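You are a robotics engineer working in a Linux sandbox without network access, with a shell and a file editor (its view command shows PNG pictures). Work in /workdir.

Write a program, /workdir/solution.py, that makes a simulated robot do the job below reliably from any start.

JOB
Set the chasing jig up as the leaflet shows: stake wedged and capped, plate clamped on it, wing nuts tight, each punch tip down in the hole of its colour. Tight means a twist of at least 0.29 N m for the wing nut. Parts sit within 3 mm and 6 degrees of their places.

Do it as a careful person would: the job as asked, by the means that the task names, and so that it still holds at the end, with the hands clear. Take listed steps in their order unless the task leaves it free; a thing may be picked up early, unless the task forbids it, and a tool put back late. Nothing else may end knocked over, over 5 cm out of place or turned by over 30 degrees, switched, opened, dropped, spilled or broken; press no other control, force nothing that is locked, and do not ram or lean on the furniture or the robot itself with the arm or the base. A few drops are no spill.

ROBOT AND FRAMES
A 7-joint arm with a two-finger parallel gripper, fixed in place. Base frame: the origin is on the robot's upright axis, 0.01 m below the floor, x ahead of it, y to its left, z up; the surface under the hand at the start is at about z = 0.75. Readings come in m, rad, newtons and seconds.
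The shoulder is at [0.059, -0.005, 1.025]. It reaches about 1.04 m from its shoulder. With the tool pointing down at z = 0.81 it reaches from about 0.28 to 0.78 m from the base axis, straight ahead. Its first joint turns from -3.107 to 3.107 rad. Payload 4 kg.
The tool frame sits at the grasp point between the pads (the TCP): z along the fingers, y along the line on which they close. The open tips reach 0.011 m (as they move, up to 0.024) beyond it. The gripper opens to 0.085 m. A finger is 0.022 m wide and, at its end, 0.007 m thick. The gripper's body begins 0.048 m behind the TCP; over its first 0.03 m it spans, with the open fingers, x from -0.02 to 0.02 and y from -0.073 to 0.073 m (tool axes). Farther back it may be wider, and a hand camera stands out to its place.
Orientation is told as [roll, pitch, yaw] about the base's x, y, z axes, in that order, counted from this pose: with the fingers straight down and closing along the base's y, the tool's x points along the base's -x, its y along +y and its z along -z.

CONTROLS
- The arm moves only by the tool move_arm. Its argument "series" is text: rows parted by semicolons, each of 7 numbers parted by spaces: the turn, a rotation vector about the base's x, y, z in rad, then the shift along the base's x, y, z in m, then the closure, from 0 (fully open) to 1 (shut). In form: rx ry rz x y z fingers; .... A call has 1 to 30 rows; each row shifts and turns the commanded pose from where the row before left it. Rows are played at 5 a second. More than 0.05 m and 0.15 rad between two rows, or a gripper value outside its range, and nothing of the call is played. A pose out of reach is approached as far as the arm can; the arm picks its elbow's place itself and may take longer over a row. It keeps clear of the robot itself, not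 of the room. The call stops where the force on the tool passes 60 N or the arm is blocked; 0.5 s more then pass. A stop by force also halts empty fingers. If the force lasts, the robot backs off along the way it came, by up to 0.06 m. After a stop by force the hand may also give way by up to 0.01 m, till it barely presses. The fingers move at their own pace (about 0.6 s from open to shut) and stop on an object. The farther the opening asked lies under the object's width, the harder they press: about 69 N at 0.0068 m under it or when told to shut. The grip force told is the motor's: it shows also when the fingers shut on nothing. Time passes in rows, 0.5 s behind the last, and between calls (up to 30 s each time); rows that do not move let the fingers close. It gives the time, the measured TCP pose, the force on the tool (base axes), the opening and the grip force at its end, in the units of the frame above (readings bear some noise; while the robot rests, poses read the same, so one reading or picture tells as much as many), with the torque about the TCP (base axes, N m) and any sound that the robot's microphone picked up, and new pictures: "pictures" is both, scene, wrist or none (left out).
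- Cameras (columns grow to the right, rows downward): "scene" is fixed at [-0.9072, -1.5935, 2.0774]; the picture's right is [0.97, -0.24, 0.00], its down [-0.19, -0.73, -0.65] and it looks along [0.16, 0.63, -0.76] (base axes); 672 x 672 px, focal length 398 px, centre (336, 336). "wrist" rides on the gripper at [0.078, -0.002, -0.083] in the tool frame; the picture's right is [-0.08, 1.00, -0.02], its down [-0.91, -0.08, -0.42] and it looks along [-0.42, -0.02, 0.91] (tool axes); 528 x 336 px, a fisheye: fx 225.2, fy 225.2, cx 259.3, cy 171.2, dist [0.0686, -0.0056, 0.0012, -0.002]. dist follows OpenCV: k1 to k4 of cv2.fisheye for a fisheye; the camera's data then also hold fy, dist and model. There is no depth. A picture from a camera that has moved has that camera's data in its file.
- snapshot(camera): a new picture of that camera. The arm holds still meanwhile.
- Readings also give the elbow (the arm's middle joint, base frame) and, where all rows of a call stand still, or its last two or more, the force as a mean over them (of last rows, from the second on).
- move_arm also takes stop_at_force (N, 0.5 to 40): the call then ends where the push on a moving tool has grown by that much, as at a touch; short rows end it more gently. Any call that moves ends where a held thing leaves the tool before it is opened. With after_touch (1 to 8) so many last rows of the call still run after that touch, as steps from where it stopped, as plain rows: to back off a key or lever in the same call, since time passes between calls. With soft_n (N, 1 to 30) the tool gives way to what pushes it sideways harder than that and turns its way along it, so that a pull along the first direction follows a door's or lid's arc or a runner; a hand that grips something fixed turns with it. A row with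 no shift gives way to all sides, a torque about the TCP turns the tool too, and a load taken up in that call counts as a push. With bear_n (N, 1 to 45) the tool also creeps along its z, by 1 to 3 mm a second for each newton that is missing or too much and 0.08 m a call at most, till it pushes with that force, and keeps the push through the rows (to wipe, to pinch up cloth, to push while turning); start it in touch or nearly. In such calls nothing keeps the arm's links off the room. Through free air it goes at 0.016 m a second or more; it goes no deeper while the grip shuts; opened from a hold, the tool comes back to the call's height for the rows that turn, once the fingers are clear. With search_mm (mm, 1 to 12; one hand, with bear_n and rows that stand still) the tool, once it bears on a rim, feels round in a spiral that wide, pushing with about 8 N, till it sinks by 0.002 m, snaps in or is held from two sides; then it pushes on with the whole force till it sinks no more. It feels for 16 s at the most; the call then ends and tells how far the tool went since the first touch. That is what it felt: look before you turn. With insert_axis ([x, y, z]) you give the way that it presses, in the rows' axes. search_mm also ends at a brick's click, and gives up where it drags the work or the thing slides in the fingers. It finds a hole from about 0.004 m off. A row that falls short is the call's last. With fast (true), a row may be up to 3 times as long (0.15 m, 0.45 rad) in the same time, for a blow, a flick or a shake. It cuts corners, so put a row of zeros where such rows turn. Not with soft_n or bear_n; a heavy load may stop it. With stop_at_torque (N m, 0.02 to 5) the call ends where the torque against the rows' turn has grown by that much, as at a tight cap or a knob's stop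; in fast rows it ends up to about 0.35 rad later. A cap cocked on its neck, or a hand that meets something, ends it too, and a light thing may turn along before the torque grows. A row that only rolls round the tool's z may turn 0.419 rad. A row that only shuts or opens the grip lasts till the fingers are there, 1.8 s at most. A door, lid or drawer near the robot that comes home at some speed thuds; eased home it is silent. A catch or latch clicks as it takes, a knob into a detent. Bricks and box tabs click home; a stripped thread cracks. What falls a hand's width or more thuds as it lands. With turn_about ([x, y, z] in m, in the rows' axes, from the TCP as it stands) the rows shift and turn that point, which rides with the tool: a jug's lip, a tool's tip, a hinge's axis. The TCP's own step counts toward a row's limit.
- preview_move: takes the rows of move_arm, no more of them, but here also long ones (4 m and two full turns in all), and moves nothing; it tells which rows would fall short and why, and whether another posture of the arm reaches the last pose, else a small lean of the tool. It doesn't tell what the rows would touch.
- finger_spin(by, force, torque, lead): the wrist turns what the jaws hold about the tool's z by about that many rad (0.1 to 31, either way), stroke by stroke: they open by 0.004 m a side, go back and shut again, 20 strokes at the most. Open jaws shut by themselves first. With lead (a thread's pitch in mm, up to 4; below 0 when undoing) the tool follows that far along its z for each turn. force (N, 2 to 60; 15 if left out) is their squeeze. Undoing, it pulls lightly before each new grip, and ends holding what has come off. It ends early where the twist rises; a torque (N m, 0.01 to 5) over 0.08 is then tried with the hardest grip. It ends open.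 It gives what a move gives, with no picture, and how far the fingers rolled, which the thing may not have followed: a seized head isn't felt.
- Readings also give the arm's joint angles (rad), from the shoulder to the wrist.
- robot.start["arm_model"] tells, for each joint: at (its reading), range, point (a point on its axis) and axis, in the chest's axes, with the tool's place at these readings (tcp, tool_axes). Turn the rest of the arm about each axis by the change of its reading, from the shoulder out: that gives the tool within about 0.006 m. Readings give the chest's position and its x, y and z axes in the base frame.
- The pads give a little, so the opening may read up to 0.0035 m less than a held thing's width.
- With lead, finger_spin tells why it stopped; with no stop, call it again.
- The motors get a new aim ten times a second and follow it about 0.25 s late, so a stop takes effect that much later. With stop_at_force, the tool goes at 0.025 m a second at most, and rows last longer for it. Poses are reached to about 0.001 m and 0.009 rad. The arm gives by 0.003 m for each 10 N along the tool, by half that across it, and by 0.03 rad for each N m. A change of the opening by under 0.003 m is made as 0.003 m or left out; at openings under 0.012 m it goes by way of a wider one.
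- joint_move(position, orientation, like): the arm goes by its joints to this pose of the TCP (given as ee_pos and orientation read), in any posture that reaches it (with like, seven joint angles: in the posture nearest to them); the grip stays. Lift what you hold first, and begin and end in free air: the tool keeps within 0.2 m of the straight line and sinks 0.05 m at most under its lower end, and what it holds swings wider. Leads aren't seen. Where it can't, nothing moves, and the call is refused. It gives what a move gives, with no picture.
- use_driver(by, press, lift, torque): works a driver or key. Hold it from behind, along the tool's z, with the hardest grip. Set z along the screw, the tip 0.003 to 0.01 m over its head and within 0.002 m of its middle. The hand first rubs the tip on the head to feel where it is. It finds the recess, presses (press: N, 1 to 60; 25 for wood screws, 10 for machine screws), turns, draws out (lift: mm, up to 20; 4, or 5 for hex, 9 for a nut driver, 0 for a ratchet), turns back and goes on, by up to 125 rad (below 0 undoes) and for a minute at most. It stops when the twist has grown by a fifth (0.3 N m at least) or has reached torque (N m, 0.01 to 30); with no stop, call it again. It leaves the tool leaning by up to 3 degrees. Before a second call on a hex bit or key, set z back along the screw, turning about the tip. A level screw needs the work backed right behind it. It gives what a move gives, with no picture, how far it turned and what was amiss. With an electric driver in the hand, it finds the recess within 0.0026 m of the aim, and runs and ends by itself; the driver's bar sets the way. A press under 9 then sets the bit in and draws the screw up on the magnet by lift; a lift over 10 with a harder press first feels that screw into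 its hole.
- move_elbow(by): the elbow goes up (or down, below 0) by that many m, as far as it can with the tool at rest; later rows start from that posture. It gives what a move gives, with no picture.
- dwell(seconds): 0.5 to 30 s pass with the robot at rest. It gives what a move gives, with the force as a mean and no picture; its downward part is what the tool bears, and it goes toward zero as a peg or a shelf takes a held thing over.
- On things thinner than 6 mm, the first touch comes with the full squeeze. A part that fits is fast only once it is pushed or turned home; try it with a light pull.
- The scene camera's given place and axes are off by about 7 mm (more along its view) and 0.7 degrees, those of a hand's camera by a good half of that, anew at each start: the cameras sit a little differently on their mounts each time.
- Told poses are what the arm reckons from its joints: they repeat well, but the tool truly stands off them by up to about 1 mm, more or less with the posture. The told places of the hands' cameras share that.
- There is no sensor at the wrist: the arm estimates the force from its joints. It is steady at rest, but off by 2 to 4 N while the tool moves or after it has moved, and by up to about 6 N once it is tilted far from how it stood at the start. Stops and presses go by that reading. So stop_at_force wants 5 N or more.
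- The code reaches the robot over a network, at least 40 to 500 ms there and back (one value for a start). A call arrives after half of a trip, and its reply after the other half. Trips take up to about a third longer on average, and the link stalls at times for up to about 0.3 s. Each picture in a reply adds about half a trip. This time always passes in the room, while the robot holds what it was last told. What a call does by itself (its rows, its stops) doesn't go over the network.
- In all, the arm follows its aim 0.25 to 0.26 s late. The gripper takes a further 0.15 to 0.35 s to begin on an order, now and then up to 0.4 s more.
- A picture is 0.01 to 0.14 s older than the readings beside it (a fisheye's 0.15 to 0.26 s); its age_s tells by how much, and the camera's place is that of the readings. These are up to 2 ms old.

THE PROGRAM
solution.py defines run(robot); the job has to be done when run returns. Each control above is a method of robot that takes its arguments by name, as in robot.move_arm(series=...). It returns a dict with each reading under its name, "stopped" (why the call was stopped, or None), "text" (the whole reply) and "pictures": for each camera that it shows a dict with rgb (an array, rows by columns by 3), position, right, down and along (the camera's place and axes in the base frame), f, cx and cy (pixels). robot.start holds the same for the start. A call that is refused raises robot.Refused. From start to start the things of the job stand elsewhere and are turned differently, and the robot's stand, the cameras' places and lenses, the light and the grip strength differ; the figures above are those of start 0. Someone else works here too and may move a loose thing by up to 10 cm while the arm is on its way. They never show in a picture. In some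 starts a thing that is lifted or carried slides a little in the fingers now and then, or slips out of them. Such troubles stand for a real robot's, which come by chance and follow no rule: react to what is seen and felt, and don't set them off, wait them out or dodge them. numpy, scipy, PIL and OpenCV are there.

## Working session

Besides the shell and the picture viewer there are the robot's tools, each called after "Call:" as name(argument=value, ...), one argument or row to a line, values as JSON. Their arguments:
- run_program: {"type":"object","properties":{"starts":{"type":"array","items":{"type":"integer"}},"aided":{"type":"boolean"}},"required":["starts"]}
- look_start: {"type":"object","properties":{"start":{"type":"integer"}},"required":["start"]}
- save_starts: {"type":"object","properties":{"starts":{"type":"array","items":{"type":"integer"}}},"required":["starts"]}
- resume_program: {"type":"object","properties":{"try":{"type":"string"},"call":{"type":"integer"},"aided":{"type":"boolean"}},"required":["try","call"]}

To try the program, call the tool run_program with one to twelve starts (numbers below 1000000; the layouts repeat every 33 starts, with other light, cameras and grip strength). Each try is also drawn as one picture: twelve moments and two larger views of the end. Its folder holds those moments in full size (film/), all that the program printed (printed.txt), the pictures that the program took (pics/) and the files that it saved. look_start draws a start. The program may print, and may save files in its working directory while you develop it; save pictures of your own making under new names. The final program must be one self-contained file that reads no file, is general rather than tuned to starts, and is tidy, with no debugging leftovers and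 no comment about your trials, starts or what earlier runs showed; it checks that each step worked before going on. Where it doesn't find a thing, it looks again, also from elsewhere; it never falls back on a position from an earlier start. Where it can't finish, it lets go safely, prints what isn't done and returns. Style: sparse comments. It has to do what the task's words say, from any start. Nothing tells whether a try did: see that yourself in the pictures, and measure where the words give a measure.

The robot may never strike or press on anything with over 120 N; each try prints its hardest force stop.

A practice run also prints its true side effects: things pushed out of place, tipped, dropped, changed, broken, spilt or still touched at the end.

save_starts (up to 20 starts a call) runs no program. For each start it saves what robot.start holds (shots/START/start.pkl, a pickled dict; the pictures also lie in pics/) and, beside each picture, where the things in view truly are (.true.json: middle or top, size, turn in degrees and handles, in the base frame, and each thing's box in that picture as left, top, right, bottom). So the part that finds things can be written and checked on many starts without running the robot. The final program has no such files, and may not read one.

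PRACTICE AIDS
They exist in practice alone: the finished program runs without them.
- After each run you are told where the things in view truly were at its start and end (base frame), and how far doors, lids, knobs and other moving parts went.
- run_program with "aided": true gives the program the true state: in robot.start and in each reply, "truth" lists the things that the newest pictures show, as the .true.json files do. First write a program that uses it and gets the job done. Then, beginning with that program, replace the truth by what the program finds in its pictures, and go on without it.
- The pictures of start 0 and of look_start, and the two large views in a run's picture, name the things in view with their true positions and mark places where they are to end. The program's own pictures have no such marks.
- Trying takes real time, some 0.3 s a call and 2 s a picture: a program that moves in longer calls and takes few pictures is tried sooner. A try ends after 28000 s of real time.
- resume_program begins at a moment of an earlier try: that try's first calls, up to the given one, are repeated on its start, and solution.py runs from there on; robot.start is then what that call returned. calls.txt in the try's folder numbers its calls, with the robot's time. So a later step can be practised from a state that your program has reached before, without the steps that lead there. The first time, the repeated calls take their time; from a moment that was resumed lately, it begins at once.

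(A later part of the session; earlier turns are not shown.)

```bash
cd /workdir && cat src/e_arm.py src/f_bench.py
```

```text
# ---------------------------------------------------------------- arm

SHOULDER = np.array([0.06, 0.0, 1.025])
UPPER_ARM, FOREARM, WRIST = 0.4208, 0.3143, 0.3095
OPEN = 0.085


class Trouble(Exception):
    """A step did not work."""


class Gone(Trouble):
    """A thing is not where it was."""

    def __init__(self, thing):
        super().__init__(f"the {thing.kind.name} is not where it was")
        self.thing = thing


def wrist_of(T):
    return T[:3, 3] - T[:3, 2] * WRIST - SHOULDER


def angle_about(a, b, axis):
    return np.arctan2((np.cross(a, b) * axis).sum(-1), (a * b).sum(-1))


def postures(T):
    """Strain and joint angles for a tool pose, at each swivel of the elbow. From 100 on it can't be taken."""
    w, z = wrist_of(T), T[:3, 2]
    d, swivel, side = norm(w), np.arange(-48, 49, 6) * DEG, unit(np.cross(EZ, w))
    lift = np.arccos(np.clip((UPPER_ARM ** 2 + d ** 2 - FOREARM ** 2) / (2 * UPPER_ARM * d), -1, 0.999))
    out = np.cos(swivel)[:, None] * np.cross(w / d, side) + np.sin(swivel)[:, None] * side
    upper = np.cos(lift) * w / d + np.sin(lift) * out
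    fore = unit(w - upper * UPPER_ARM)
    ahead = np.where(upper[:, :2] @ w[:2] < 0, -1, 1)
    axis2, axis4, axis6 = unit(np.cross(EZ, upper)) * ahead[:, None], unit(np.cross(upper, fore)), unit(np.cross(fore, z))
    q = np.c_[bearing(upper.T * ahead), ahead * np.arccos(upper[:, 2]), -angle_about(axis2, axis4, upper),
              angle_about(upper, fore, axis4), -angle_about(axis4, axis6, fore), angle_about(fore, z, axis6),
              -angle_about(axis6, -T[:3, 1], z)]
    near = np.c_[(q[:, 5] - 1.7) / 0.27, (0.6 - q[:, 5]) / 0.3, (np.abs(q[:, 6]) - 2.55) / 0.4,
                 (np.abs(q[:, 4]) - 1.5) / 0.7, (np.abs(q[:, 0]) - 1.5) / 0.45]
    beyond = (near.max(axis=1) > 1) | (not 0.262 < d < 0.728 or norm(w[:2]) < 0.2)
    return swivel ** 2 * 2 + (np.maximum(near, 0) ** 2).sum(1) + max(0, (d - 0.68) / 0.05) ** 2 + 100 * beyond, q


def strain(T):
    least = postures(T)[0].min()
    return least if least < 100 else np.inf


def posture(T, *later):
    """Joint angles for a pose, with the elbow where it also suits the poses that follow."""
    strains, joints = postures(T)
    return joints[np.argmin(strains + sum(postures(other)[0] for other in later))]


def tool_at(q):
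    T = pose(SHOULDER)
    for turn, bend, length in ((q[0], q[1], UPPER_ARM), (-q[2], q[3], FOREARM), (-q[4], q[5], WRIST)):
        T = T @ pose(R=rot(EZ * turn) @ rot(EY * bend)) @ pose(EZ * length)
    return T @ flat(ORIGIN, np.pi - q[6])


def raised(T, height):
    """The pose lifted to at least a height, and drawn in as far as the reach then demands."""
    limit, T = max(0.71, norm(wrist_of(T))), shifted(T, EZ * max(0.0, height - T[2, 3]))
    w = wrist_of(T)
    return shifted(T, heading(bearing(w)) * min(0.0, np.sqrt(max(limit ** 2 - w[2] ** 2, 0.0)) - norm(w[:2])))


def between(A, B, step=0.045, turn=0.14):
    shift, vector = B[:3, 3] - A[:3, 3], rotvec(B[:3, :3] @ A[:3, :3].T)
    n = int(max(1, np.ceil(norm(shift) / step), np.ceil(norm(vector) / turn)))
    return [pose(A[:3, 3] + shift * t, rot(vector * t) @ A[:3, :3]) for t in np.arange(1, n + 1) / n]


def series(start, poses, closure):
    rows = []
    for A, B in zip([start] + poses, poses):
        row = np.r_[rotvec(B[:3, :3] @ A[:3, :3].T), B[:3, 3] - A[:3, 3], closure]
        rows.append(" ".join(f"{v:.6f}" for v in row))
    return "; ".join(rows)


class Arm:
    """The robot's controls, worked with absolute poses. `aim` follows the commanded pose."""

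    def __init__(self, robot):
        self.robot, self.closure, self.optics = robot, 0.0, Optics()
        self.note(robot.start)
        self.aim = self.tool

    def note(self, reply):
        self.reply = reply
        self.tool = pose(reply["ee_pos"], Rotation.from_euler("xyz", reply["orientation"]).as_matrix() @ TOOL_DOWN)
        self.gap, self.force = reply["finger_gap"], np.array(reply["ft_force"])
        self.joints = np.array(reply["joint angles"])
        return reply

    def play(self, poses, turn=0.148, **options):
        """Moves through the poses; False where it was stopped or fell short."""
        poses = [T for A, B in zip([self.aim] + poses, poses) for T in between(A, B, 0.049, turn)]
        for i in range(0, len(poses), 30):
            part = poses[i:i + 30]
            reply = self.note(self.robot.move_arm(series=series(self.aim, part, self.closure), **options))
            if reply["stopped"] or "out of reach" in reply["text"]:
                self.aim = self.tool
                return False
            self.aim = self.tool if "bear_n" in options else part[-1]
        return True

    def line(self, T, step=0.045, **options):
        return np.allclose(self.aim, T, atol=1e-5) or self.play(between(self.aim, T, step), **options)

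    def move(self, by, step=0.02, **options):
        return self.line(shifted(self.aim, by), step, **options)

    def twist(self, angle, rise=0.0, **options):
        """Rolls the downward tool about its own axis, anticlockwise as seen from above."""
        parts = np.linspace(0, 1, int(abs(angle) / 0.4) + 2)[1:]
        return self.play([self.aim @ flat(-EZ * rise * t, -angle * t) for t in parts], 0.41, **options)

    def settle(self, T):
        """In free air: a fine move from the measured pose, in the whole steps that the arm can make."""
        shift = np.round((T - self.tool)[:3, 3] / MM) * MM
        turn = np.round(rotvec(T[:3, :3] @ self.tool[:3, :3].T) / (0.5 * DEG)) * 0.5 * DEG
        self.aim = self.tool
        if shift.any() or turn.any():
            self.line(shifted(turned(self.tool, turn, self.tool[:3, 3]), shift), 0.01)

    def press(self, goal, way, force, past=0.004, step=0.003):
        """Advances along a way until a little past the goal or until it is held up; gives what is left to go."""
        left = (goal - self.tool)[:3, 3] @ way
        for _ in range(4):
            free = self.move(way * ((goal - self.aim)[:3, 3] @ way + past), step, stop_at_force=force)
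            before, left = left, (goal - self.tool)[:3, 3] @ way
            if free or left < 0.001 or before - left < 0.001:
                break
        return left

    def call(self, control, **arguments):
        reply = self.note(getattr(self.robot, control)(**arguments))
        self.aim = self.tool
        return reply

    def swing(self, joints, T=None):
        """Goes by the joints to a posture, or to the pose T in nearly that posture."""
        start, pieces = self.joints, int(abs(joints - self.joints)[:4].max() / 0.9) + 1
        for q in np.linspace(start, joints, pieces + 1)[1:]:
            goal = T if T is not None and np.allclose(q, joints) else tool_at(q)
            angles = Rotation.from_matrix(goal[:3, :3] @ TOOL_DOWN).as_euler("xyz")
            try:
                self.call("joint_move", position=goal[:3, 3].tolist(), orientation=angles.tolist(), like=q.tolist())
            except self.robot.Refused:
                return False
            if self.reply["stopped"]:
                return False
        return True

    def jaws(self, gap):
        closure = float(np.clip(1 - gap / OPEN, 0, 1))
        if closure != self.closure:
            self.closure = closure
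            self.play([self.aim])

    def view(self):
        return View(self.reply["pictures"]["wrist"], self.tool, self.gap, self.optics)

    def look(self):
        self.play([self.aim], pictures="wrist")
        return self.view()


# ---------------------------------------------------------------- the bench

WALL, EASEL = 1.0, 0.34
SLOTS = (-64.5, -21.5, 21.5, 64.5)


def opened(mask, radius):
    return cv2.morphologyEx(mask.astype(np.uint8), cv2.MORPH_OPEN, disc(int(radius / CELL))) > 0


def rating(thing, views, keep):
    """From about 0.7 up, the views show the thing there."""
    support, contrast, colour = agreement(thing.kind.shape, thing.T, views, keep)
    warmth = colour[0] - colour[1]
    off_colour = {STAKE: warmth - 0.25, DOG: warmth - 0.2, CAP: 0.4 - warmth}.get(thing.kind, 0)
    return support + contrast / 2 - np.clip(3 * off_colour, 0, 0.6)


def refined(kind, poses, views, keep):
    """The rating of the thing that fits best near one of some guessed poses, and that thing."""
    things = [Thing(kind, settle(kind, T, views, keep)) for T in poses]
    return max(((rating(thing, views, keep), thing) for thing in things), key=lambda pair: pair[0])


def colour_at(points, views, keep):
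    """The chroma of the most strongly coloured of the looks that the views had at some points."""
    colours = [chroma(sample(view.rgb, view.project(points)))[
        keep(points, view.eye) & (sample(view.clear, view.project(points)) > 0.99)] - view.optics.green for view in views]
    colours = [np.median(colour, axis=0) for colour in colours if len(colour) > len(points) / 2]
    return np.median(sorted(colours, key=norm)[len(colours) // 2:], axis=0) if colours else np.zeros(2)


class Bench:
    """What is known of the table: the jig with the parts on it, loose things, and the heights of all else."""

    def __init__(self, jig):
        self.jig, self.z = jig, jig[2, 3]
        self.grid = level_grid(jig[:3, 3], 0.85, CELL)
        self.placed, self.loose = [Thing(JIG, jig)], []

    def others(self, thing=None):
        return [other for other in self.placed + self.loose if other is not thing]

    def file(self, thing, among):
        """Lists a thing among the placed or the loose ones."""
        for things in (self.placed, self.loose):
            things[:] = [other for other in things if other is not thing]
        among.append(thing)

    def cells(self, points):
        return (points[..., :2] - self.grid[0, 0, :2]) / CELL

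    def at(self, image, points):
        i, j = np.clip(np.round(self.cells(points)).astype(int), 0, len(image) - 1).T
        return image[i, j]

    def chart(self, views):
        """Maps the table top. Beyond it stands a wall, what is broad slopes like the leaflet, and the rest is low."""
        odd, weight = top_view(views, self.grid, self.others(), lambda view, uv: sample(view.oddness, uv)[..., None])
        covered = cv2.dilate(self.relief(self.others()), disc(4)) > self.z
        odd = np.where(weight > 0.004, odd[..., 0], 4) * ~covered
        labels, _ = ndimage.label(opened(odd < 1.1, 0.016) | covered)
        top = np.argwhere(labels == self.at(labels, self.jig[:3, 3]))
        corners = cv2.boxPoints(cv2.minAreaRect(top.astype(np.float32)))
        self.table, aisle = np.zeros((2, *odd.shape), np.uint8)
        fill(self.table, corners, 1)
        fill(aisle, np.vstack([corners, corners - self.jig[:2, 0] / CELL]), 1)
        odd *= self.table
        beyond = (ndimage.distance_transform_edt(aisle == 0) * CELL > 0.07) & (norm(self.grid[..., :2]) > 0.6)
        broad, back = opened(odd > 1.1, 0.05), apply(inv(self.jig), self.grid)[..., 0]
        easel = np.clip(0.1 + 1.5 * (back - back[broad & (back > 0.17)].min(initial=1)), 0.1, EASEL)
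        self.bulky = opened(odd > 2.5, 0.02) | broad | beyond
        self.strays = opened(odd > 2, 0.003) & ~broad
        self.clutter = np.float32(self.z + np.select([beyond, broad, opened(odd > 2.5, 0.012)], [WALL, easel, 0.05]))

    def relief(self, things):
        heights = np.zeros(self.grid.shape[:2], np.float32)
        for solid in sorted((solid for thing in things for solid in thing.solids()), key=lambda s: s[:, 2].max()):
            fill(heights, self.cells(solid), solid[:, 2].max())
        return heights

    def has_room(self, thing):
        """Whether a thing could be there without sharing its place with another."""
        points = apply(thing.T, thing.kind.shape.points * 0.8 + thing.kind.middle * 0.2)
        return not any(other.kind.shape.contains(apply(inv(other.T), points)).mean() > 0.03 for other in self.others(thing))

    def find(self, kind, views, centre, half, area, count):
        """Ratings and things of a kind that may lie in an area near a point."""
        known = self.others()
        return [refined(kind, [T], best_views(views, apply(T, kind.middle)), unhidden(known))
                for T in guesses(kind, views, centre, half, known, functools.partial(self.at, area), count)]

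    def take_stock(self, views, counts):
        """Finds up to so many things of each kind on the table, the large ones first."""
        self.loose = []
        for group in ((PLATE, STAND, KEEPER), (CAP, STAKE), (WEDGE, DOG, NUT)):
            self.chart(views)
            area = cv2.dilate(self.table, np.ones((121, 121))) if PLATE in group else self.table
            area = (area > 0) & (self.relief(self.others()) < self.z) & ~(self.bulky & (NUT in group))
            found = [pair for kind in group for pair in self.find(kind, views, self.jig[:3, 3], 0.7, area, counts[kind] + 4)]
            for score, thing in sorted(found, key=lambda pair: -pair[0]):
                wanted = sum(other.kind is thing.kind for other in self.loose) < counts[thing.kind]
                if score > 0.6 and wanted and self.has_room(thing):
                    self.loose.append(thing)
                    thing.score = score  #D
                    if thing.kind is STAND:
                        self.loose += [Thing(PUNCH, thing.T @ pose(np.array([x, 0, 6]) * STAND.mm)) for x in SLOTS]
        self.chart(views)
```

```bash
cd /workdir && cat src/g_plan.py src/h_look.py
```

```text
# ---------------------------------------------------------------- grasps and clearance

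ALL_ROUND = np.arange(0, 360, 15) * DEG
ANY, ACROSS, ALONG = [heading(angle) for angle in ALL_ROUND], (EY, -EY), (EX, -EX)
PLATE_SLOPE = 20 * DEG

# A grip: its cost, the point between the pads, the closing lines, the width there, how far the tips should
# reach past the point and how far below it they may, and whether it suits the thing's place in the jig.
Grip = collections.namedtuple("Grip", "cost point lines width depth room final")
GRIPS = {
    STAKE: [Grip(0, (0, 0, 62), ANY, 48.3, 8, 8, True)],
    WEDGE: [Grip(cost, (x, 0, 8.5), ACROSS, 11.6, 6, 6.5, x < -20)
            for cost, x in ((0.1, -50), (0, -38), (0.1, -28), (0, -6), (0.5, 20))],
    CAP: [Grip(0, (0, 0, 10), ANY, 56.5, 6, 7, True)],
    DOG: [Grip(0, (1, 0, 6), ACROSS, 21.2, 4, 4, True), Grip(0.4, (14, 0, 6), ACROSS, 21.2, 4, 4, True),
          Grip(0.6, (-11, 0, 6), ACROSS, 21.2, 4, 4, True), Grip(0.6, (-1.4, 0, 6), ALONG, 49.2, 4, 4, False)],
    NUT: [Grip(0, (0, 0, 14), ACROSS, 38.7, 6, 7, True), Grip(0.1, (0, 0, 16), ACROSS, 38.7, 6, 14.5, False)],
    PUNCH: [Grip(0, (0, 0, 82), ANY, 11.5, 10, 14, True)],
}

# A grasp: its cost, the tool's pose, the thing's pose in the tool once it is held, its width and the opening.
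Grasp = collections.namedtuple("Grasp", "cost tool hold width opening")


class Held:
    """A thing in the fingers: its pose in the tool frame, the opening on it, and where the tool took it."""

    def __init__(self, thing, hold, width, taken_at):
        self.thing, self.hold, self.width, self.taken_at = thing, hold, width, taken_at
        self.origin = thing.T

    def tool_for(self, T):
        return T @ inv(self.hold)


def tip_reach(gap):
    return finger_outlines(gap)[0][0][0][1] * MM


def pad_spot(R, depth, limits):
    """Where on the pads (x, and how far in from the tips) a point sits best if they may sink only so far under it."""
    x, inset = np.meshgrid(np.arange(-9, 9.1, 0.5) * MM, np.linspace(1.5 * MM, depth, 12))
    merit = np.minimum(inset, 11 * MM - np.abs(x)) + 0.3 * inset - 0.1 * np.abs(x)
    for down, room in ((down @ R, room) for down, room in limits):
        merit[11 * MM * abs(down[0]) - x * down[0] + inset * down[2] > room + 1e-5] = -1
    best = np.unravel_index(merit.argmax(), merit.shape)
    return (x[best], inset[best]) if merit[best] > 0 else None


def makeshift_grips(thing):
    """Grips across any level line on which the pads would meet the thing about face to face."""
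    points, middle = thing.kind.shape.points / thing.kind.mm, thing.kind.middle / thing.kind.mm
    for angle, offset in itertools.product(ALL_ROUND[:12], (0, -7, 7)):
        x, y = rot(EZ * angle).T[:2] @ thing.T[:3, :3]
        u, v = np.array([x, y]) @ (points[abs((points - middle) @ x - offset) < 10] - middle).T
        near, far = u[v < v.min() + 0.5], u[v > v.max() - 0.5]
        skew = max(near.min() - far.max(), far.min() - near.max(), 0) / np.ptp(v)
        if skew < 0.25 and np.ptp(v) < 60:
            point = middle + offset * x + (v.min() + v.max()) / 2 * y
            yield Grip(1 + 5 * skew + abs(offset) / 14, point, (y, -y), np.ptp(v), 5, 99, False)


def side_grasps(thing, final):
    """Grasps with the closing line level, and for a mere move also ones that lean sideways."""
    kind, mm = thing.kind, thing.kind.mm
    floor = apply(thing.T, kind.corners)[:, 2].min()
    pitches = np.arange(-70, 71, 10) * DEG
    if final and kind is NUT:
        pitches = [0] if thing.T[2, 2] > 0.9 else []
    for grip in [grip for grip in GRIPS[kind] if grip.final] if final else [*GRIPS[kind], *makeshift_grips(thing)]:
        for line, pitch in itertools.product(np.array(grip.lines) @ thing.T[:3, :3].T, pitches):
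            y, sink = unit(line * [1, 1, 0]), max(0.0, abs(line[2]) * grip.width * mm / 2 - 1.5 * MM)
            point, width = apply(thing.T, np.array(grip.point) * mm) - EZ * sink, grip.width * mm * (line @ y)
            clearance = np.clip(point[2] - floor - 3 * MM, 0.4 * MM, 1.6 * MM)
            R = rot(y * pitch) @ np.c_[np.cross(EZ, y), y, -EZ]
            limits = [(-EZ, point[2] - floor - clearance), (-thing.T[:3, 2], grip.room * mm)]
            spot = abs(line[2]) < 0.4 and pad_spot(R, grip.depth * mm, limits)
            if not spot:
                continue
            tool = pose(point - R @ [spot[0], 0, tip_reach(width) - spot[1]], R)
            cost = grip.cost + 1.5 * abs(pitch) + max(0, 3.5 - spot[1] / MM) / 2
            hold = inv(tool) @ thing.T
            for extra, slack in ((0, 0.016), (0.7, 0.008)):
                yield Grasp(cost + extra, tool, hold, width, width + slack)
            for roll in np.array([-24, -12, 12, 24] if not final and width < 0.025 else []) * DEG:
                leaning = shifted(turned(tool, R[:, 0] * roll, point), EZ * (width / 2 + 0.012) * abs(roll))
                yield Grasp(cost + 1 + 4 * abs(roll), leaning, hold, width, width + 0.01)


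def rim_grasps(plate):
    """Pinches of the plate's sloping wall, with one finger under it and just above the table."""
    for angle, side, roll in itertools.product(ALL_ROUND, (-1, 1), np.array([54, 48, 40, 32]) * DEG):
        tip = apply(plate.T, (EZ * 13.5 - heading(angle) * 67) * PLATE.mm)
        axes = [plate.T[:3, :3] @ hand(angle - side * np.pi / 2, 0, side * a) for a in (roll, np.pi / 2 - PLATE_SLOPE)]
        tool, level = (pose(tip - R[:, 2] * tip_reach(0), R) for R in axes)
        opening = 2 * ((13.5 * PLATE.mm - 1.5 * MM) / np.sin(roll) - 7.5 * MM)
        yield Grasp(5 * abs(50 * DEG - roll), tool, inv(level) @ plate.T, 0.004, opening)


def grasps(thing, final):
    return rim_grasps(thing) if thing.kind is PLATE else side_grasps(thing, final)


@functools.lru_cache(None)
def finger_points(gap_mm):
    points = []
    for outline, half in finger_outlines(gap_mm * MM):
        for a, b in zip(np.array(outline), np.roll(outline, 1, axis=0)):
            points += [(x, side * y, z) for y, z in np.linspace(a, b, int(norm(b - a) / 9) + 1, endpoint=False)
                       for side in (-1, 1) for x in np.linspace(-half, half, int(half / 4) + 2)]
    return np.array(points) * MM


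def body_points(eye):
    """Points on the gripper's body, the wrist, the camera and its bracket, in the tool frame."""
    rings = [lifted(circle(36 if z > -110 else 48, n=14), z) for z in range(-66, -340, -18)]
    x, y, z = eye / MM
    rings += [lifted(circle(radius, x - inward, y, 10), z + dz)
              for radius, inward, dz in ((8, 0, 8), (21, 0, 2), (24, -2, -12), (24, 0, -28), (24, 15, -45))]
    return np.vstack(rings) * MM


class Terrain:
    """Heights that the hand has to stay above, widened by a small, a middling and a large margin."""

    def __init__(self, bench, things, body):
        heights = np.maximum(bench.clutter, bench.relief(things))
        self.bench, self.body, self.costs = bench, body, {}
        self.maps = [cv2.dilate(heights, disc(radius)) for radius in (1, 4, 11)]

    def depth(self, points, margin):
        return (self.bench.at(self.maps[margin], points) - points[:, 2]).max()

    def cost(self, T, gap):
        """How awkward and how tight a tool pose is; infinite where it can't be taken."""
        key = (T.round(4) + 0.0).tobytes(), gap
        if key not in self.costs:
            fingers, body = apply(T, finger_points(round(gap / MM))), apply(T, self.body)
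            if self.depth(fingers, 0) > -0.001 or self.depth(body, 1) > -0.003:
                self.costs[key] = np.inf
            else:
                self.costs[key] = (strain(T) + 0.8 * (self.depth(fingers, 1) > 0)
                                   + 0.2 * (self.depth(fingers, 2) > 0) + 0.5 * (self.depth(body, 2) > -0.015))
        return self.costs[key]

    def cheapest(self, options, limit=np.inf):
        """Of options (cost, [(tool pose, gap, weight), ...], result), the total cost and the result of the best."""
        best = None
        for cost, stations, result in sorted(options, key=lambda option: option[0]):
            for T, gap, weight in stations:
                if cost < limit:
                    cost += weight * self.cost(T, gap)
            if cost < limit:
                limit, best = cost, result
        return limit, best


# ---------------------------------------------------------------- getting about and looking

SURVEY = [(-0.1, 0.15), (0, 0.38), (0.22, 0.36), (0.2, 0.1), (0.2, -0.15), (0.24, -0.38), (0, -0.42), (-0.1, -0.2)]
CALIBRATION = [(50, 0), (90, 25), (130, 0), (180, -22), (230, 0), (270, 25), (310, 0)]
TUCKED = (0.2, 0, 1.65, 0, 1.29)
# Slanting views: how many, the height to aim at, the axis to look across, and the turns to tell apart.
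SLANTS = {STAKE: (2, 18, ORIGIN, range(0, 180, 15)), WEDGE: (1, 9, EX, (0, 180)), NUT: (1, 10, EY, (-20, 0, 20))}
COUNTS = {STAKE: 1, WEDGE: 1, CAP: 1, PLATE: 1, DOG: 3, NUT: 3, PUNCH: 4, STAND: 1, KEEPER: 1}


class Scout:
    """Moves the hand over the bench and keeps the knowledge of it up to date."""

    def __init__(self, robot):
        self.arm, self.held, self.shunned = Arm(robot), None, []
        self.camera = inv(self.arm.tool) @ self.arm.view().camera()

    def eye_pose(self, R, point, distance):
        """The tool pose with these axes from which the camera sees a point clear of the fingers, and the ray."""
        ray = R @ self.camera[:3, :3] @ rot(EX * 12 * DEG)[:, 2]
        return pose(point - distance * ray - R @ self.camera[:3, 3], R), ray

    def look_from_high(self, R, point, distance):
        T = self.eye_pose(R, point, distance)[0]
        if np.isfinite(strain(T)):
            self.arm.swing(posture(T), T)
        return self.arm.look()

    def find_jig(self):
        """Finds the jig, and from views all round it the size of things and the camera's true place."""
        arm, view = self.arm, self.arm.view()
        JIG.resize(1)
        top = (norm(chroma(view.rgb) - view.table_colour()) < 0.1) & (view.clear > 0)
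        spots = view.on_level(np.argwhere(top)[:, ::-1], 0.745)
        ahead = bearing(np.unique(np.round(spots[norm(spots[:, :2]) < 0.85] / 0.03), axis=0).sum(axis=0))
        for swing, yaw in itertools.product((0, 0.35, -0.35, 0.7, -0.7), (180, 130)):
            toward = ahead + swing
            view = self.look_from_high(hand(toward + yaw * DEG, -10 * DEG), heading(toward) * 0.48 + EZ * 0.78, 0.36)
            fits = [Fit(JIG.shape, [view], sized_pose, guess, [0.02, 0.02, 0.003, 0.1, 0.1], (8, 6, 4, 3))
                    for guess in jig_guesses(view, 0.745)]
            fit = max(fits, key=lambda fit: fit.quality, default=None)
            if fit and fit.quality > 0.65:
                break
        else:
            raise Trouble("the jig was not found")
        centre = apply(sized_pose(fit.x), [0, -0.03, 0.08])
        self.views = [view] + [self.look_from_high(hand(bearing(centre) + yaw * DEG, pitch * DEG), centre,
                                                   0.28 if pitch else 0.24) for yaw, pitch in CALIBRATION]
        fit = Fit(JIG.shape, self.views, sized_pose, np.r_[fit.x, np.zeros(6)],
                  [0.01, 0.01, 0.02, 0.05, 0.05] + [0.004] * 3 + [0.007] * 3, (10, 8, 6, 4, 3, 2, 2), calibrate=True)
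        if fit.quality < 0.7:
            raise Trouble("the views of the jig do not agree")
        arm.optics.mount = fit.x[5:]
        arm.optics.green = np.median([view.table_colour() for view in self.views], axis=0)
        self.camera = inv(view.tool) @ view.camera()
        for kind in KINDS:
            kind.resize(fit.x[4])
        self.bench = Bench(flat(fit.x[:3], fit.x[3]))
        self.bench.chart(self.views)
        self.ring_colours = [colour_at(apply(self.bench.jig, lifted(circle(10.5, x, y, 8), RACK_TOP) * JIG.mm),
                                       self.views, unhidden(self.bench.placed)) for x, y in HOLES]

    def terrain(self, thing=None):
        return Terrain(self.bench, self.bench.others(thing), body_points(self.camera[:3, 3]))

    def dislike(self, T):
        """A cost for poses like those where something went wrong."""
        return sum(1.5 for bad in self.shunned if norm((T - bad)[:3, 3]) < 0.08 and np.trace(T[:3, :3].T @ bad[:3, :3]) > 2.8)

    def route(self, T, later, terrain):
        """The lowest height, and the postures, at which the hand and its load get across to above T."""
        def clear(a, b):
            steps = int(norm((b - a) * [0.8, 0.7, 0.4, 0.5, 0.3, 0.3, 0.15]) / 0.02) + 2
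            return all(terrain.depth(apply(tool_at(q), points), 1) < -0.02 for q in np.linspace(a, b, steps))

        arm, points = self.arm, np.vstack([finger_points(round(self.arm.gap / MM)), terrain.body])
        if self.held:
            points = np.vstack([points, apply(self.held.hold, self.held.thing.kind.hull)])
        heights = np.arange(min(arm.aim[2, 3], T[2, 3], self.bench.z + 0.36), self.bench.z + 0.39, 0.02)
        for inward, height in itertools.product((0, 0.4, 1), heights):
            a, b = posture(raised(arm.aim, height), arm.aim), posture(raised(T, height), T, *later)
            stops = [a] + [q + inward * (np.r_[q[0], TUCKED, q[6]] - q) for q in (a, b) if inward] + [b]
            if np.isfinite(strain(raised(T, height))) and all(map(clear, stops, stops[1:])):
                return height, stops[1:]
        return None, None

    def travel(self, T, *later):
        """Up, across and down to T, in a posture that suits the later poses too."""
        arm = self.arm
        height, stops = self.route(T, later, self.terrain(self.held and self.held.thing))
        if not (stops and arm.line(raised(arm.aim, height)) and all(map(arm.swing, stops[:-1]))
                and arm.swing(stops[-1], raised(T, height)) and (height <= T[2, 3] or arm.line(T))):
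            self.shunned.append(T)
            raise Trouble("the way was not free")

    def look_at(self, point, distances, ray_cost, thing=None):
        """Takes a picture of a point from the handiest place."""
        terrain, sight, options = self.terrain(), self.terrain(thing), []
        for yaw, pitch, (rank, distance) in itertools.product(ALL_ROUND, np.arange(-50, 51, 10) * DEG, enumerate(distances)):
            T, ray = self.eye_pose(hand(yaw, pitch), point, distance)
            line = point - np.outer(np.arange(0.02, 0.16, 0.008), ray)
            blocked = 3 * (sight.depth(line, 0) > 0) + (sight.depth(line, 1) > 0) + 0.4 * (sight.depth(line, 2) > 0)
            turn = abs(wrap(yaw - bearing(point) - np.pi) - self.arm.joints[6])
            cost = ray_cost(ray) + 0.5 * rank + 0.15 * turn + self.dislike(T) + (blocked if thing else 0)
            options.append((cost, [(shifted(T, -0.015 * EZ), self.arm.gap, 0.5), (T, self.arm.gap, 1)], T))
        _, T = terrain.cheapest(options)
        if T is None:
            raise Trouble("there is no place to look from")
        self.travel(T)
        return self.arm.look()

    def look_down(self, point, distances=(0.2, 0.25, 0.3), thing=None):
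        return self.look_at(point, distances, lambda ray: 8 * (1 + ray[2]), thing)

    def survey(self):
        """Looks over the whole table and lists the loose things."""
        bench, views = self.bench, []
        for x, y in SURVEY:
            with contextlib.suppress(Trouble):
                views.append(self.look_down(apply(bench.jig, [x, y, 0]), (0.33, 0.29, 0.4, 0.46)))
                bench.chart(self.views + views)
        self.views = views
        bench.take_stock(views, {kind: n - sum(thing.kind is kind for thing in bench.placed) for kind, n in COUNTS.items()})

    def inspect(self, thing):
        """Finds a loose thing's exact pose from close by; what the view from above leaves open, slanting ones tell."""
        def slant(ray):
            seen_before = any(unit(ray[:2]) @ unit((thing.middle - view.eye)[:2]) > 0.85 for view in views[1:])
            return 8 * (ray[2] + 0.6) ** 2 + 4 * seen_before + 2 * (ray @ thing.T[:3, :3] @ crosswise) ** 2

        def best(axis, turns):
            return refined(kind, [turned(thing.T, axis * turn * DEG, thing.middle) for turn in turns], views, keep)

        kind, keep = thing.kind, unhidden(self.bench.others(thing))
        views = [self.look_down(thing.middle, (0.24, 0.28) if kind is PLATE else (0.18, 0.22, 0.27), thing)]
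        score, seen = best(EZ, {DOG: (0, 180), NUT: (0, -40, 40)}.get(kind, [0]))
        log('inspect', kind.name, round(score, 2), terr(seen))  #D
        if score < 0.6:
            raise Gone(thing)
        thing.T = seen.T
        if kind in SLANTS and not (kind is NUT and thing.T[2, 2] > 0.9):
            count, height, crosswise, turns = SLANTS[kind]
            for _ in range(count):
                views.append(self.look_at(apply(thing.T, EZ * height * kind.mm), (0.17, 0.21, 0.26), slant, thing))
            thing.T = best(thing.T[:3, 2], turns)[1].T
            log('  slant', terr(thing), 'roll', round(np.arcsin(thing.T[2, 1]) / DEG))  #D

    def find_again(self, thing):
        """Looks for a thing round the place where it last was, and then over the whole table."""
        bench, views, kind = self.bench, [], thing.kind
        centre = np.r_[thing.middle[:2], bench.z]
        bench.loose.remove(thing)
        self.arm.jaws(OPEN)
        for x, y in [(0, 0), *circle(0.045, n=3)]:
            with contextlib.suppress(Trouble):
                views.append(self.look_down(centre + [x, y, 0], (0.27, 0.32, 0.38)))
            area = (bench.table > 0) & (bench.relief(bench.others()) < bench.z)
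            for score, seen in sorted(bench.find(kind, views, centre, 0.16, area, 3), key=lambda pair: -pair[0]):
                score > 0.65 and log('again', kind.name, round(score, 2), terr(seen))  #D
                if score > 0.75 and bench.has_room(seen):
                    bench.loose.append(seen)
                    return
        self.survey()
```

```bash
cd /workdir && cat src/i_handle.py src/j_job.py
```

```text
# ---------------------------------------------------------------- taking and putting

SELF_RIGHTING = {NUT: 15 * DEG, WEDGE: 15 * DEG, DOG: 40 * DEG, CAP: 50 * DEG}


def lean(T):
    return np.arccos(np.clip(-T[2, 2], -1, 1))


def way_in(T, height):
    """The poses by which the hand comes down to T; fingers that lie one above the other end along themselves."""
    back = shifted(T, -T[:3, 2] * (0.025 if abs(T[2, 1]) > 0.1 else 0))
    return [raised(back, back[2, 3] + height), back, T]


def spun(T, turns):
    return [T @ flat(ORIGIN, turn) for turn in turns]


class Handler(Scout):
    """Takes loose things, and puts them down or into their places."""

    def free_spots(self, thing):
        """A few clear places on the table, in easy reach and not far from a thing."""
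        bench = self.bench
        free = (np.maximum(bench.clutter, bench.relief(bench.others(thing))) <= bench.z + MM) & (bench.table > 0)
        room = ndimage.distance_transform_edt(free) * CELL - thing.kind.radius
        cost = (120 * np.maximum(0.13 - room, 0) ** 2 + 2 * norm(bench.grid - thing.middle) + 99 * (room < 0.015)
                + 12 * np.maximum(abs(norm(bench.grid[..., :2]) - 0.56) - 0.08, 0))
        return [(cost[i, j], bench.grid[i, j]) for i, j in peaks(-cost, 41, -50)[:5]]

    def best_move(self, terrain, grasps, targets, way, limit=np.inf):
        """The cost, and the grasp and target, of the easiest move; `targets(grasp)` gives costs and poses."""
        def taking(grasp):
            stations = [(T, grasp.opening, weight) for T, weight in zip(way_in(grasp.tool, 0.05)[::-1], (1, 0.1, 0.3))]
            return terrain.cheapest([(grasp.cost + self.dislike(grasp.tool), stations, None)], limit + 1)[0]

        def putting(grasp, cost, target):
            T = target @ inv(grasp.hold)
            return (cost + lean(T) + 8 * max(0, lean(T) - 55 * DEG) + self.dislike(T),
                    [(T, grasp.width + 0.01, 1), (shifted(T, -0.06 * way), grasp.width, 0.3)], (grasp, target))

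        best = None
        for grasp in sorted(grasps, key=lambda grasp: grasp.cost):
            cost = taking(grasp) if grasp.cost < limit else limit
            if cost < limit:
                limit, move = terrain.cheapest([putting(grasp, cost + extra, T) for extra, T in targets(grasp)], limit)
                best = move or best
        return limit, best

    def plan(self, thing, goals, way):
        """A grasp and where to take the thing: to one of its goals, or first to where it can be taken better."""
        def on_table(R):
            return [(cost, resting(kind, rot(EZ * yaw) @ R, spot), heading(bearing(spot)))
                    for cost, spot in spots for yaw in ALL_ROUND[::2]]

        def righted(grasp):
            z, targets = grasp.hold[2, :3], []
            for tilt in np.unique(np.clip(np.arccos(np.clip(-z[2], -1, 1)) - np.array([50, 70]) * DEG, 0, SELF_RIGHTING.get(kind, 0))):
                targets += [(cost + 3 * tilt + 0.7 * norm(ahead @ T[:3, :3] - like_goal) * (len(goals) == 1), T)
                            for cost, T, ahead in on_table(rot(unit(np.cross(z, -EZ)) * tilt))]
            return targets

        def crosswise(_):
            return [(cost + 3 * abs(ahead @ T[:3, 2]), T) for cost, T, ahead in on_table(thing.T[:3, :3])]

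        terrain, kind = self.terrain(thing), thing.kind
        cost, move = self.best_move(terrain, grasps(thing, True), lambda _: [(0, goal) for goal in goals], way)
        log('plan', kind.name, round(cost, 2))  #D
        if cost < 5 + 4 * thing.moves:
            return *move, True
        spots, final, like_goal = self.free_spots(thing), True, heading(bearing(goals[0][:3, 3])) @ goals[0][:3, :3]
        detours = [(righted, 1.5)] * (kind is not PUNCH) + [(crosswise, 4 + 4 * thing.moves)] * bool(thing.T[2, 2] < 0.9)
        for targets, price in detours:
            total, detour = self.best_move(terrain, grasps(thing, False), targets, -EZ, cost - price)
            if detour:
                cost, move, final = total, detour, False
                log('  detour', targets.__name__, round(cost, 2))  #D
        if not move:
            raise Trouble(f"the {kind.name} can't be taken where it lies")
        return *move, final

    def take(self, thing, grasp):
        arm, kind, keep = self.arm, thing.kind, unhidden(self.bench.others(thing))
        self.travel(way_in(grasp.tool, 0.04)[0], grasp.tool)
        arm.jaws(grasp.opening)
        score, seen = refined(kind, [thing.T], [arm.look()], keep)
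        log('hover', kind.name, round(score, 2), ((seen.middle - thing.middle) / MM).round(1), terr(seen))  #D
        if score < 0.4 or norm(seen.middle - thing.middle) > 0.005:
            self.shunned.append(grasp.tool)
            raise Gone(thing)
        shift = (seen.middle - thing.middle) * [0.6, 0.6, 0]
        thing.T, path = shifted(thing.T, shift), way_in(shifted(grasp.tool, shift), 0.04)
        if not (arm.play(path[1:], stop_at_force=9) and self.pinch(thing, grasp._replace(tool=path[-1]))):
            self.shunned.append(grasp.tool)
            arm.play(way_in(arm.aim, 0.04)[1::-1])
            raise Trouble(f"the {kind.name} was not gripped")
        if kind is not PLATE:
            hold = self.held.hold  #D
            self.held.hold = self.seen_hold(arm.look(), self.held.hold, (0.7, 0.4, 0.05, 0.1, 0.1, 1.5), (4, 3, 2))[1]
            self.held.ref = (_calls[0], hold)  #D
            log('ref', ((self.held.hold - hold)[:3, 3] / MM).round(1), terr(Thing(kind, arm.tool @ self.held.hold)))  #D
        arm.move(EZ * (0.055 if kind is PUNCH else 0.015), 0.008)
        self.check_grip()

    def pinch(self, thing, grasp):
        """Shuts the fingers on a thing, feeling for the table first where they must reach right down to it."""
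        arm = self.arm
        arm.settle(grasp.tool)
        if apply(grasp.tool, finger_points(round(grasp.width / MM)))[:, 2].min() < self.bench.z + MM:
            arm.jaws(grasp.width + 0.008)
            arm.move(-EZ * 0.006, 0.001, stop_at_force=5)
            log('touch', round((arm.tool - grasp.tool)[2, 3] / MM, 1), arm.force)  #D
        hold = inv(arm.tool) @ grasp.tool @ grasp.hold
        arm.jaws(grasp.width - (0.005 if thing.kind is CAP else 0.012))
        log('gripped', thing.kind.name, round((arm.gap - grasp.width) / MM, 1), arm.reply['grip_force'], 'lean', round(lean(arm.tool) / DEG))  #D
        if abs(arm.gap - grasp.width) < 0.0038:
            self.held = Held(thing, hold, arm.gap, arm.tool)
        else:
            arm.jaws(max(grasp.opening, arm.gap + 0.008))
        return self.held

    def check_grip(self):
        arm, held = self.arm, self.held
        if "left the tool" in (arm.reply["stopped"] or "") or arm.gap < max(held.width - 0.004, 0.0005):
            raise Trouble(f"the {held.thing.kind.name} slipped")

    def seen_hold(self, view, guess, spread, reaches):
        """Quality and result of fitting the held thing; the spread is in mm and degrees across, along the grip and up."""
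        def place(x):
            return shifted(turned(view.tool @ guess, axes @ x[3:], pads), axes @ x[:3])

        pads = apply(view.tool, EZ * (tip_reach(view.gap) - 0.005))
        axes = view.tool[:3, :3] if abs(view.tool[2, 1]) > 0.7 else rot(EZ * (bearing(view.tool[:3, 1]) - np.pi / 2))
        fit = Fit(self.held.thing.kind.shape, [view], place, np.zeros(6), np.multiply(spread, [MM] * 3 + [DEG] * 3), reaches,
                  unhidden(self.bench.others(self.held.thing)))
        return fit.quality, inv(view.tool) @ fit.T

    def reseat(self, view):
        """Sees whether the held thing has slid in the fingers, and where to."""
        self.check_grip()
        held = self.held
        keep_case(self, view)  #D
        spread = (2, 0.3, 6, 0.5, 8, 2 if held.thing.kind is STAKE else 0.5)
        still = self.seen_hold(view, held.hold, (0.3,) * 6, (3, 2))[0]
        quality, hold = max((self.seen_hold(view, shifted(held.hold, -view.tool[2, :3] * sag), spread, (9, 6, 4, 3, 2))
                             for sag in (0, 0.004, 0.009)), key=lambda pair: pair[0])
        log('reseat', held.thing.kind.name, round(still, 2), round(quality, 2), (view.tool[:3, :3] @ apply(hold - held.hold, held.thing.kind.middle) / MM).round(1), (rotvec(hold @ inv(held.hold)) / DEG).round(1), terr(Thing(held.thing.kind, view.tool @ held.hold)), 'gap', round((view.gap - held.width) / MM, 1))  #D
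        if quality > still + 0.1:
            held.hold = hold
            log('   SLID', terr(Thing(held.thing.kind, view.tool @ held.hold)))  #D
        held.thing.T = view.tool @ held.hold
        draw(view, [held.thing])  #D

    def carry(self, *targets):
        """Takes the held thing to the first of some poses."""
        self.travel(*map(self.held.tool_for, targets))

    def put_back(self):
        """Returns whatever is still in the fingers to where it was taken."""
        arm, held = self.arm, self.held
        arm.play([arm.aim] * 3)
        if arm.gap < OPEN * (1 - arm.closure) + (0.0015 if arm.closure < 1 else 0.0005):
            held.thing.T, self.held = arm.tool @ held.hold, None
            log('DROPPED', held.thing.kind.name, 'at', held.thing.middle - self.bench.z * EZ, 'from', held.origin[:2, 3])  #D
            raise Gone(held.thing)
        if held.thing.kind is PUNCH:
            self.insert(held.origin, -EZ, 45 * PUNCH.mm)
        else:
            self.travel(shifted(held.taken_at, EZ * 0.04), held.taken_at)
            arm.press(held.taken_at, -EZ, 6, 0)
        self.let_go()
        held.thing.T = held.origin

    def let_go(self):
        arm, thing = self.arm, self.held.thing
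        thing.T, self.held = arm.tool @ self.held.hold, None
        arm.jaws(arm.gap + 0.011)
        hover, back, _ = way_in(arm.aim, 0.04)
        arm.line(back, 0.005)
        arm.line(hover, 0.015)

    def set_down(self, target):
        self.carry(shifted(target, EZ * 0.02), target)
        self.reseat(self.arm.look())
        left = self.arm.press(self.held.tool_for(target), -EZ, 6, 0.001)
        self.held.thing.moves += 1
        log('set down', round(left / MM, 1))  #D
        self.let_go()

    def jig_shift(self, view, point):
        """By how much the jig near a point seems shifted from where the arm now stands."""
        hidden = unhidden(self.bench.others(self.bench.placed[0]))
        fit = Fit(JIG.shape, [view], lambda x: shifted(self.bench.jig, x), np.zeros(3), np.array([0.5, 0.5, 0.1]) * MM, (4, 3, 2),
                  lambda points, eye: (norm(points - point) < 0.1) & hidden(points, eye))
        log('jig shift', (fit.x / MM).round(1), round(fit.quality, 2))  #D
        return fit.x

    def insert(self, goal, way, depth):
        """Feeds the held thing along a way to its goal; it enters its seat a depth before that."""
        arm, held = self.arm, self.held
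        self.carry(shifted(goal, -way * (depth + 0.015)), goal)
        for _ in range(3):
            view = arm.look()
            self.reseat(view)
            home = held.tool_for(shifted(goal, self.jig_shift(view, goal[:3, 3] - way * depth)))
            arm.line(shifted(home, -way * (depth + 0.004)), 0.01)
            arm.settle(shifted(home, -way * (depth + 0.003)))
            left = arm.press(home, way, 8, 0.002)
            log('pressed', round(left / MM, 1), ((arm.tool - home)[:3, 3] / MM).round(1), arm.force)  #D
            self.check_grip()
            if left > 0.0015:
                arm.play([arm.aim] * 2, bear_n=10, search_mm=3, insert_axis=way.tolist())
                left = arm.press(home, way, 10, 0.002)
                log('searched', round(left / MM, 1), ((arm.tool - home)[:3, 3] / MM).round(1), arm.force)  #D
                self.check_grip()
            if left < 0.0015:
                return
            arm.move(-way * (depth - left + 0.01), 0.004)
        raise Trouble(f"the {held.thing.kind.name} did not go in")


# ---------------------------------------------------------------- the job

STAKE_SEAT, WEDGE_SEAT, CAP_SEAT, PLATE_SEAT, PUNCH_SEAT = 32, -19, 96, 112.5, 29
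DOG_TOP, HUB = POST_TOP + 9.8, 14.8
TIGHT = 0.6
TRIES = 7


class Job(Handler):
    def seat(self, x, y, z, frame=np.eye(4)):
        return self.bench.jig @ frame @ pose(np.array([x, y, z]) * JIG.mm)

    def nearest(self, things, kind, T):
        things = [thing for thing in things if thing.kind is kind]
        if not things:
            self.survey()
            raise Trouble(f"no {kind.name} was found")
        return min(things, key=lambda thing: norm(thing.middle - T[:3, 3]))

    def fetch(self, thing, goals, way=-EZ):
        """Takes a thing in a grasp that suits one of the goals, and gives that goal."""
        for _ in range(4):
            self.inspect(thing)
            grasp, target, final = self.plan(thing, goals, way)
            self.take(thing, grasp)
            if final:
                return target
            self.set_down(target)
        raise Trouble(f"the {thing.kind.name} could not be taken the right way")

    def confirm(self, thing, goal):
        """Checks that a thing sits in its place, with further looks if the first leaves doubt."""
        bench, view = self.bench, self.arm.look()
        for _ in range(3):
            score, seen = refined(thing.kind, [goal], [view], unhidden(bench.others(thing)))
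            log('confirm', thing.kind.name, round(score, 2), ((seen.T - goal)[:3, 3] / MM).round(1), terr(Thing(thing.kind, goal)))  #D
            draw(view, [Thing(thing.kind, goal)])  #D
            if score > 0.45 and norm((seen.T - goal)[:3, 3]) < 0.003:
                thing.T = goal
                return bench.file(thing, bench.placed)
            self.shunned.append(view.tool)
            view = self.look_at(apply(goal, thing.kind.middle), (0.19, 0.24), lambda ray: 8 * (ray[2] + 0.75) ** 2, thing)
        raise Trouble(f"the {thing.kind.name} is not in its place")

    def fit_part(self, kind, goals, depth):
        self.fit_thing(self.nearest(self.bench.loose, kind, goals[0]), goals, depth)

    def fit_thing(self, thing, goals, depth):
        goal = self.fetch(thing, goals)
        self.insert(goal, -EZ, depth * JIG.mm)
        self.let_go()
        self.confirm(thing, goal)

    def push(self, thing, options, past, force):
        """Pushes a thing with the side of the shut fingers; an option is a cost, the point to end at, and the way."""
        arm, moves = self.arm, []
        for (cost, end, way), yaw, tilt in itertools.product(options, (0, np.pi), np.arange(-10, 41, 10) * DEG):
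            R = rot(EZ * bearing(way)) @ rot(-EY * tilt) @ hand(yaw)
            T = pose(end - R @ [0.011 * np.sign(R[:, 0] @ way), 0, tip_reach(0)], R)
            cost += abs(tilt - (10 * DEG if thing.kind is WEDGE else 0)) * 3 + self.dislike(T)
            moves.append((cost, [(shifted(T, way * by), 0, 1) for by in (0.004, -0.026)], (T, way)))
        _, move = self.terrain(thing).cheapest(moves)
        if not move:
            raise Trouble(f"there is no room to push the {thing.kind.name}")
        T, way = move
        arm.jaws(0)
        self.travel(shifted(T, -way * 0.026), T)
        arm.settle(shifted(T, -way * 0.025))
        left = arm.press(T, way, force, past, 0.002)
        log('pushed', thing.kind.name, round(left / MM, 1), arm.force, 'lean', round(lean(T) / DEG))  #D
        arm.move(-way * 0.015)
        arm.move(EZ * 0.04)
        arm.jaws(0.06)
        return left

    def stake(self):
        self.fit_part(STAKE, spun(self.seat(0, 0, STAKE_SEAT), (0, np.pi)), BLOCK_TOP - STAKE_SEAT)

    def feed_wedge(self):
        goal, way = self.seat(-34, 0, SLOT_FLOOR + 1), self.bench.jig[:3, 0]
        wedge = self.nearest(self.bench.loose, WEDGE, goal)
        self.fetch(wedge, [goal], way)
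        self.insert(goal, unit(way - 0.035 * EZ), 66 * JIG.mm)
        self.let_go()
        self.bench.file(wedge, self.bench.placed)

    def drive_wedge(self):
        goal = self.seat(WEDGE_SEAT, 0, SLOT_FLOOR)
        wedge = self.nearest(self.bench.placed, WEDGE, goal)
        if self.push(wedge, [(0, apply(goal, np.array([-60.5, 0, 9]) * JIG.mm), goal[:3, 0])], 0.012, 9) > 0.004:
            raise Trouble("the wedge did not go home")
        self.confirm(wedge, goal)

    def cap(self):
        self.fit_part(CAP, spun(self.seat(0, 0, CAP_SEAT), ALL_ROUND), 9)

    def lay_plate(self):
        goals = spun(self.seat(0, 0, PLATE_SEAT), ALL_ROUND)
        plate = self.nearest(self.bench.loose, PLATE, goals[0])
        goal = self.fetch(plate, goals)
        self.carry(shifted(goal, EZ * 0.05), goal)
        keep_case(self, self.arm.look())  #D
        log('plate', terr(Thing(PLATE, self.arm.tool @ self.held.hold)), self.arm.gap, self.arm.tool[:3, 2])  #D
        self.check_grip()
        left = self.arm.press(self.held.tool_for(goal), -EZ, 6, 0.0)
        log('plate down', round(left / MM, 1), self.arm.force)  #D
        if left > 0.012:
            raise Trouble("the plate did not come down on the cap")
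        self.let_go()
        self.bench.file(plate, self.bench.placed)

    def centre_plate(self):
        bench, goal = self.bench, self.seat(0, 0, PLATE_SEAT)
        plate = self.nearest(bench.placed, PLATE, goal)
        for tolerance in np.array([1.2, 1.4, 1.6, 2, 2.4]) * MM:
            self.arm.jaws(OPEN)
            view = self.look_down(goal[:3, 3], (0.22, 0.26))
            score, seen = refined(PLATE, [shifted(goal, by) for by in (ORIGIN, *lifted(circle(0.006, n=6), 0))],
                                  [view], unhidden(bench.others(plate)))
            off, plate.T = (seen.T - goal)[:3, 3], seen.T
            log('plate at', round(score, 2), (off / MM).round(1), terr(seen))  #D
            if score < 0.5:
                break
            if norm(off) < tolerance:
                return
            self.push(plate, [(20 * (1 + unit(off) @ way), goal[:3, 3] + (EZ * 11 - way * 79.2) * JIG.mm, way) for way in ANY], 0, 8)
        raise Trouble("the plate is not centred")

    def dog(self, post):
        self.fit_part(DOG, [self.seat(STUD, 0, POST_TOP, post)], STUD_TOP - POST_TOP)

    def nut_on_stud(self, nut, view, post):
        """Sees how a nut on its stud is turned, and gives its height above the dog."""
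        seat, keep = self.seat(STUD, 0, DOG_TOP, post), unhidden(self.bench.others(nut))
        poses = [Fit(NUT.shape, [view], lambda x: seat @ flat(x[:3], x[3]), [0, 0, height, yaw],
                     [0.0002, 0.0002, 0.004, 0.2], (6, 4, 3, 2), keep).T for height in (0, 0.004, 0.008) for yaw in ALL_ROUND[:12]]
        score, T = max(((agreement(NUT.shape, T, [view], keep)[0], T) for T in poses), key=lambda pair: pair[0])
        log('on stud', round(score, 2), ((T - seat)[:3, 3] / MM).round(1), terr(Thing(NUT, T)))  #D
        draw(view, [Thing(NUT, T)])  #D
        if score < 0.35:
            raise Trouble("the wing nut is not seen on its stud")
        nut.T = T
        return (T - seat)[2, 3]

    def start_nut(self, post):
        goals = spun(self.seat(STUD, 0, STUD_TOP - 4, post), ALL_ROUND)
        nut = self.nearest(self.bench.loose, NUT, goals[0])
        self.fetch(nut, goals)
        self.insert(min(goals, key=lambda T: abs(posture(self.held.tool_for(T))[6] - 1.5)), -EZ, 4 * JIG.mm)
        self.arm.twist(-np.pi, bear_n=4, stop_at_torque=0.5)
        self.let_go()
        self.nut_on_stud(nut, self.arm.look(), post)
        self.bench.file(nut, self.bench.placed)

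    def tighten_nut(self, post):
        """Turns a nut by its hub in half turns; once it bites, the pads' edges drive the wings."""
        arm, wide = self.arm, 39 * NUT.mm + 0.012
        spot = self.seat(STUD, 0, DOG_TOP + 3, post)[:3, 3] + EZ * tip_reach(HUB * NUT.mm)
        nut = self.nearest(self.bench.placed, NUT, pose(spot))
        first = (yaw_of(nut.T) - bearing(spot)) % np.pi
        T = pose(spot, hand(bearing(spot) + np.pi / 2 + first))
        arm.jaws(wide)
        self.travel(shifted(T, EZ * 0.03), T)
        height = self.nut_on_stud(nut, arm.look(), post)
        if abs(nut.T[:3, 0] @ T[:3, 0]) > 0.2 or not arm.line(T, stop_at_force=9):
            raise Trouble("the fingers did not get round the wing nut")
        for stroke in [first] + [np.pi] * 20:
            arm.settle(pose(spot, hand(bearing(-arm.tool[:3, 0]))))
            arm.jaws(0.004)
            free = arm.twist(-stroke, stop_at_torque=0.4)
            log('stroke', round(stroke, 1), free, arm.reply['torque'][2], round(arm.gap / MM, 1), arm.joints[[0, 6]])  #D
            if not free or arm.reply["torque"][2] > 0.3:
                break
            arm.jaws(wide)
            arm.twist(np.pi)
        twists = [0, 0]
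        while min(twists[-2:]) < TIGHT and len(twists) < 20:
            arm.twist(-3 * DEG)
            twists.append(arm.reply["torque"][2])
        log('twists', twists)  #D
        arm.jaws(wide)
        arm.move(EZ * 0.03)
        if self.nut_on_stud(nut, arm.look(), post) > 0.002 or min(twists[-2:]) < TIGHT:
            raise Trouble("the wing nut is not tight")

    def punch(self, hole):
        def mismatch(thing):
            views = [view for view in best_views(self.views, thing.middle, 8) if unit(view.eye - thing.middle)[2] < 0.85]
            band = colour_at(apply(thing.T, np.outer([72, 76, 80], EZ) * JIG.mm), views, unhidden([]))
            return norm(unit(band) - unit(self.ring_colours[hole]))

        punch = min((thing for thing in self.bench.loose if thing.kind is PUNCH), key=mismatch)
        self.fit_thing(punch, spun(self.seat(*HOLES[hole], PUNCH_SEAT), ALL_ROUND), RACK_TOP - PUNCH_SEAT)

    def steps(self):
        steps = [("stake", self.stake), ("wedge in", self.feed_wedge), ("wedge home", self.drive_wedge),
                 ("cap", self.cap), ("plate on", self.lay_plate), ("plate centred", self.centre_plate)]
        steps += [(f"dog {i}", functools.partial(self.dog, post)) for i, post in enumerate(POSTS, 1)]
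        for i, post in enumerate(POSTS, 1):
            steps += [(f"wing nut {i} on", functools.partial(self.start_nut, post)),
                      (f"wing nut {i} tight", functools.partial(self.tighten_nut, post))]
        return steps + [(f"punch {i + 1}", functools.partial(self.punch, i)) for i in range(len(HOLES))]

    def attempt(self, step):
        trouble = None
        for _ in range(TRIES):
            try:
                if self.held:
                    self.put_back()
                if isinstance(trouble, Gone):
                    self.find_again(trouble.thing)
                return step()
            except Trouble as error:
                trouble = error
                log('TROUBLE', error)  #D
        raise trouble
```

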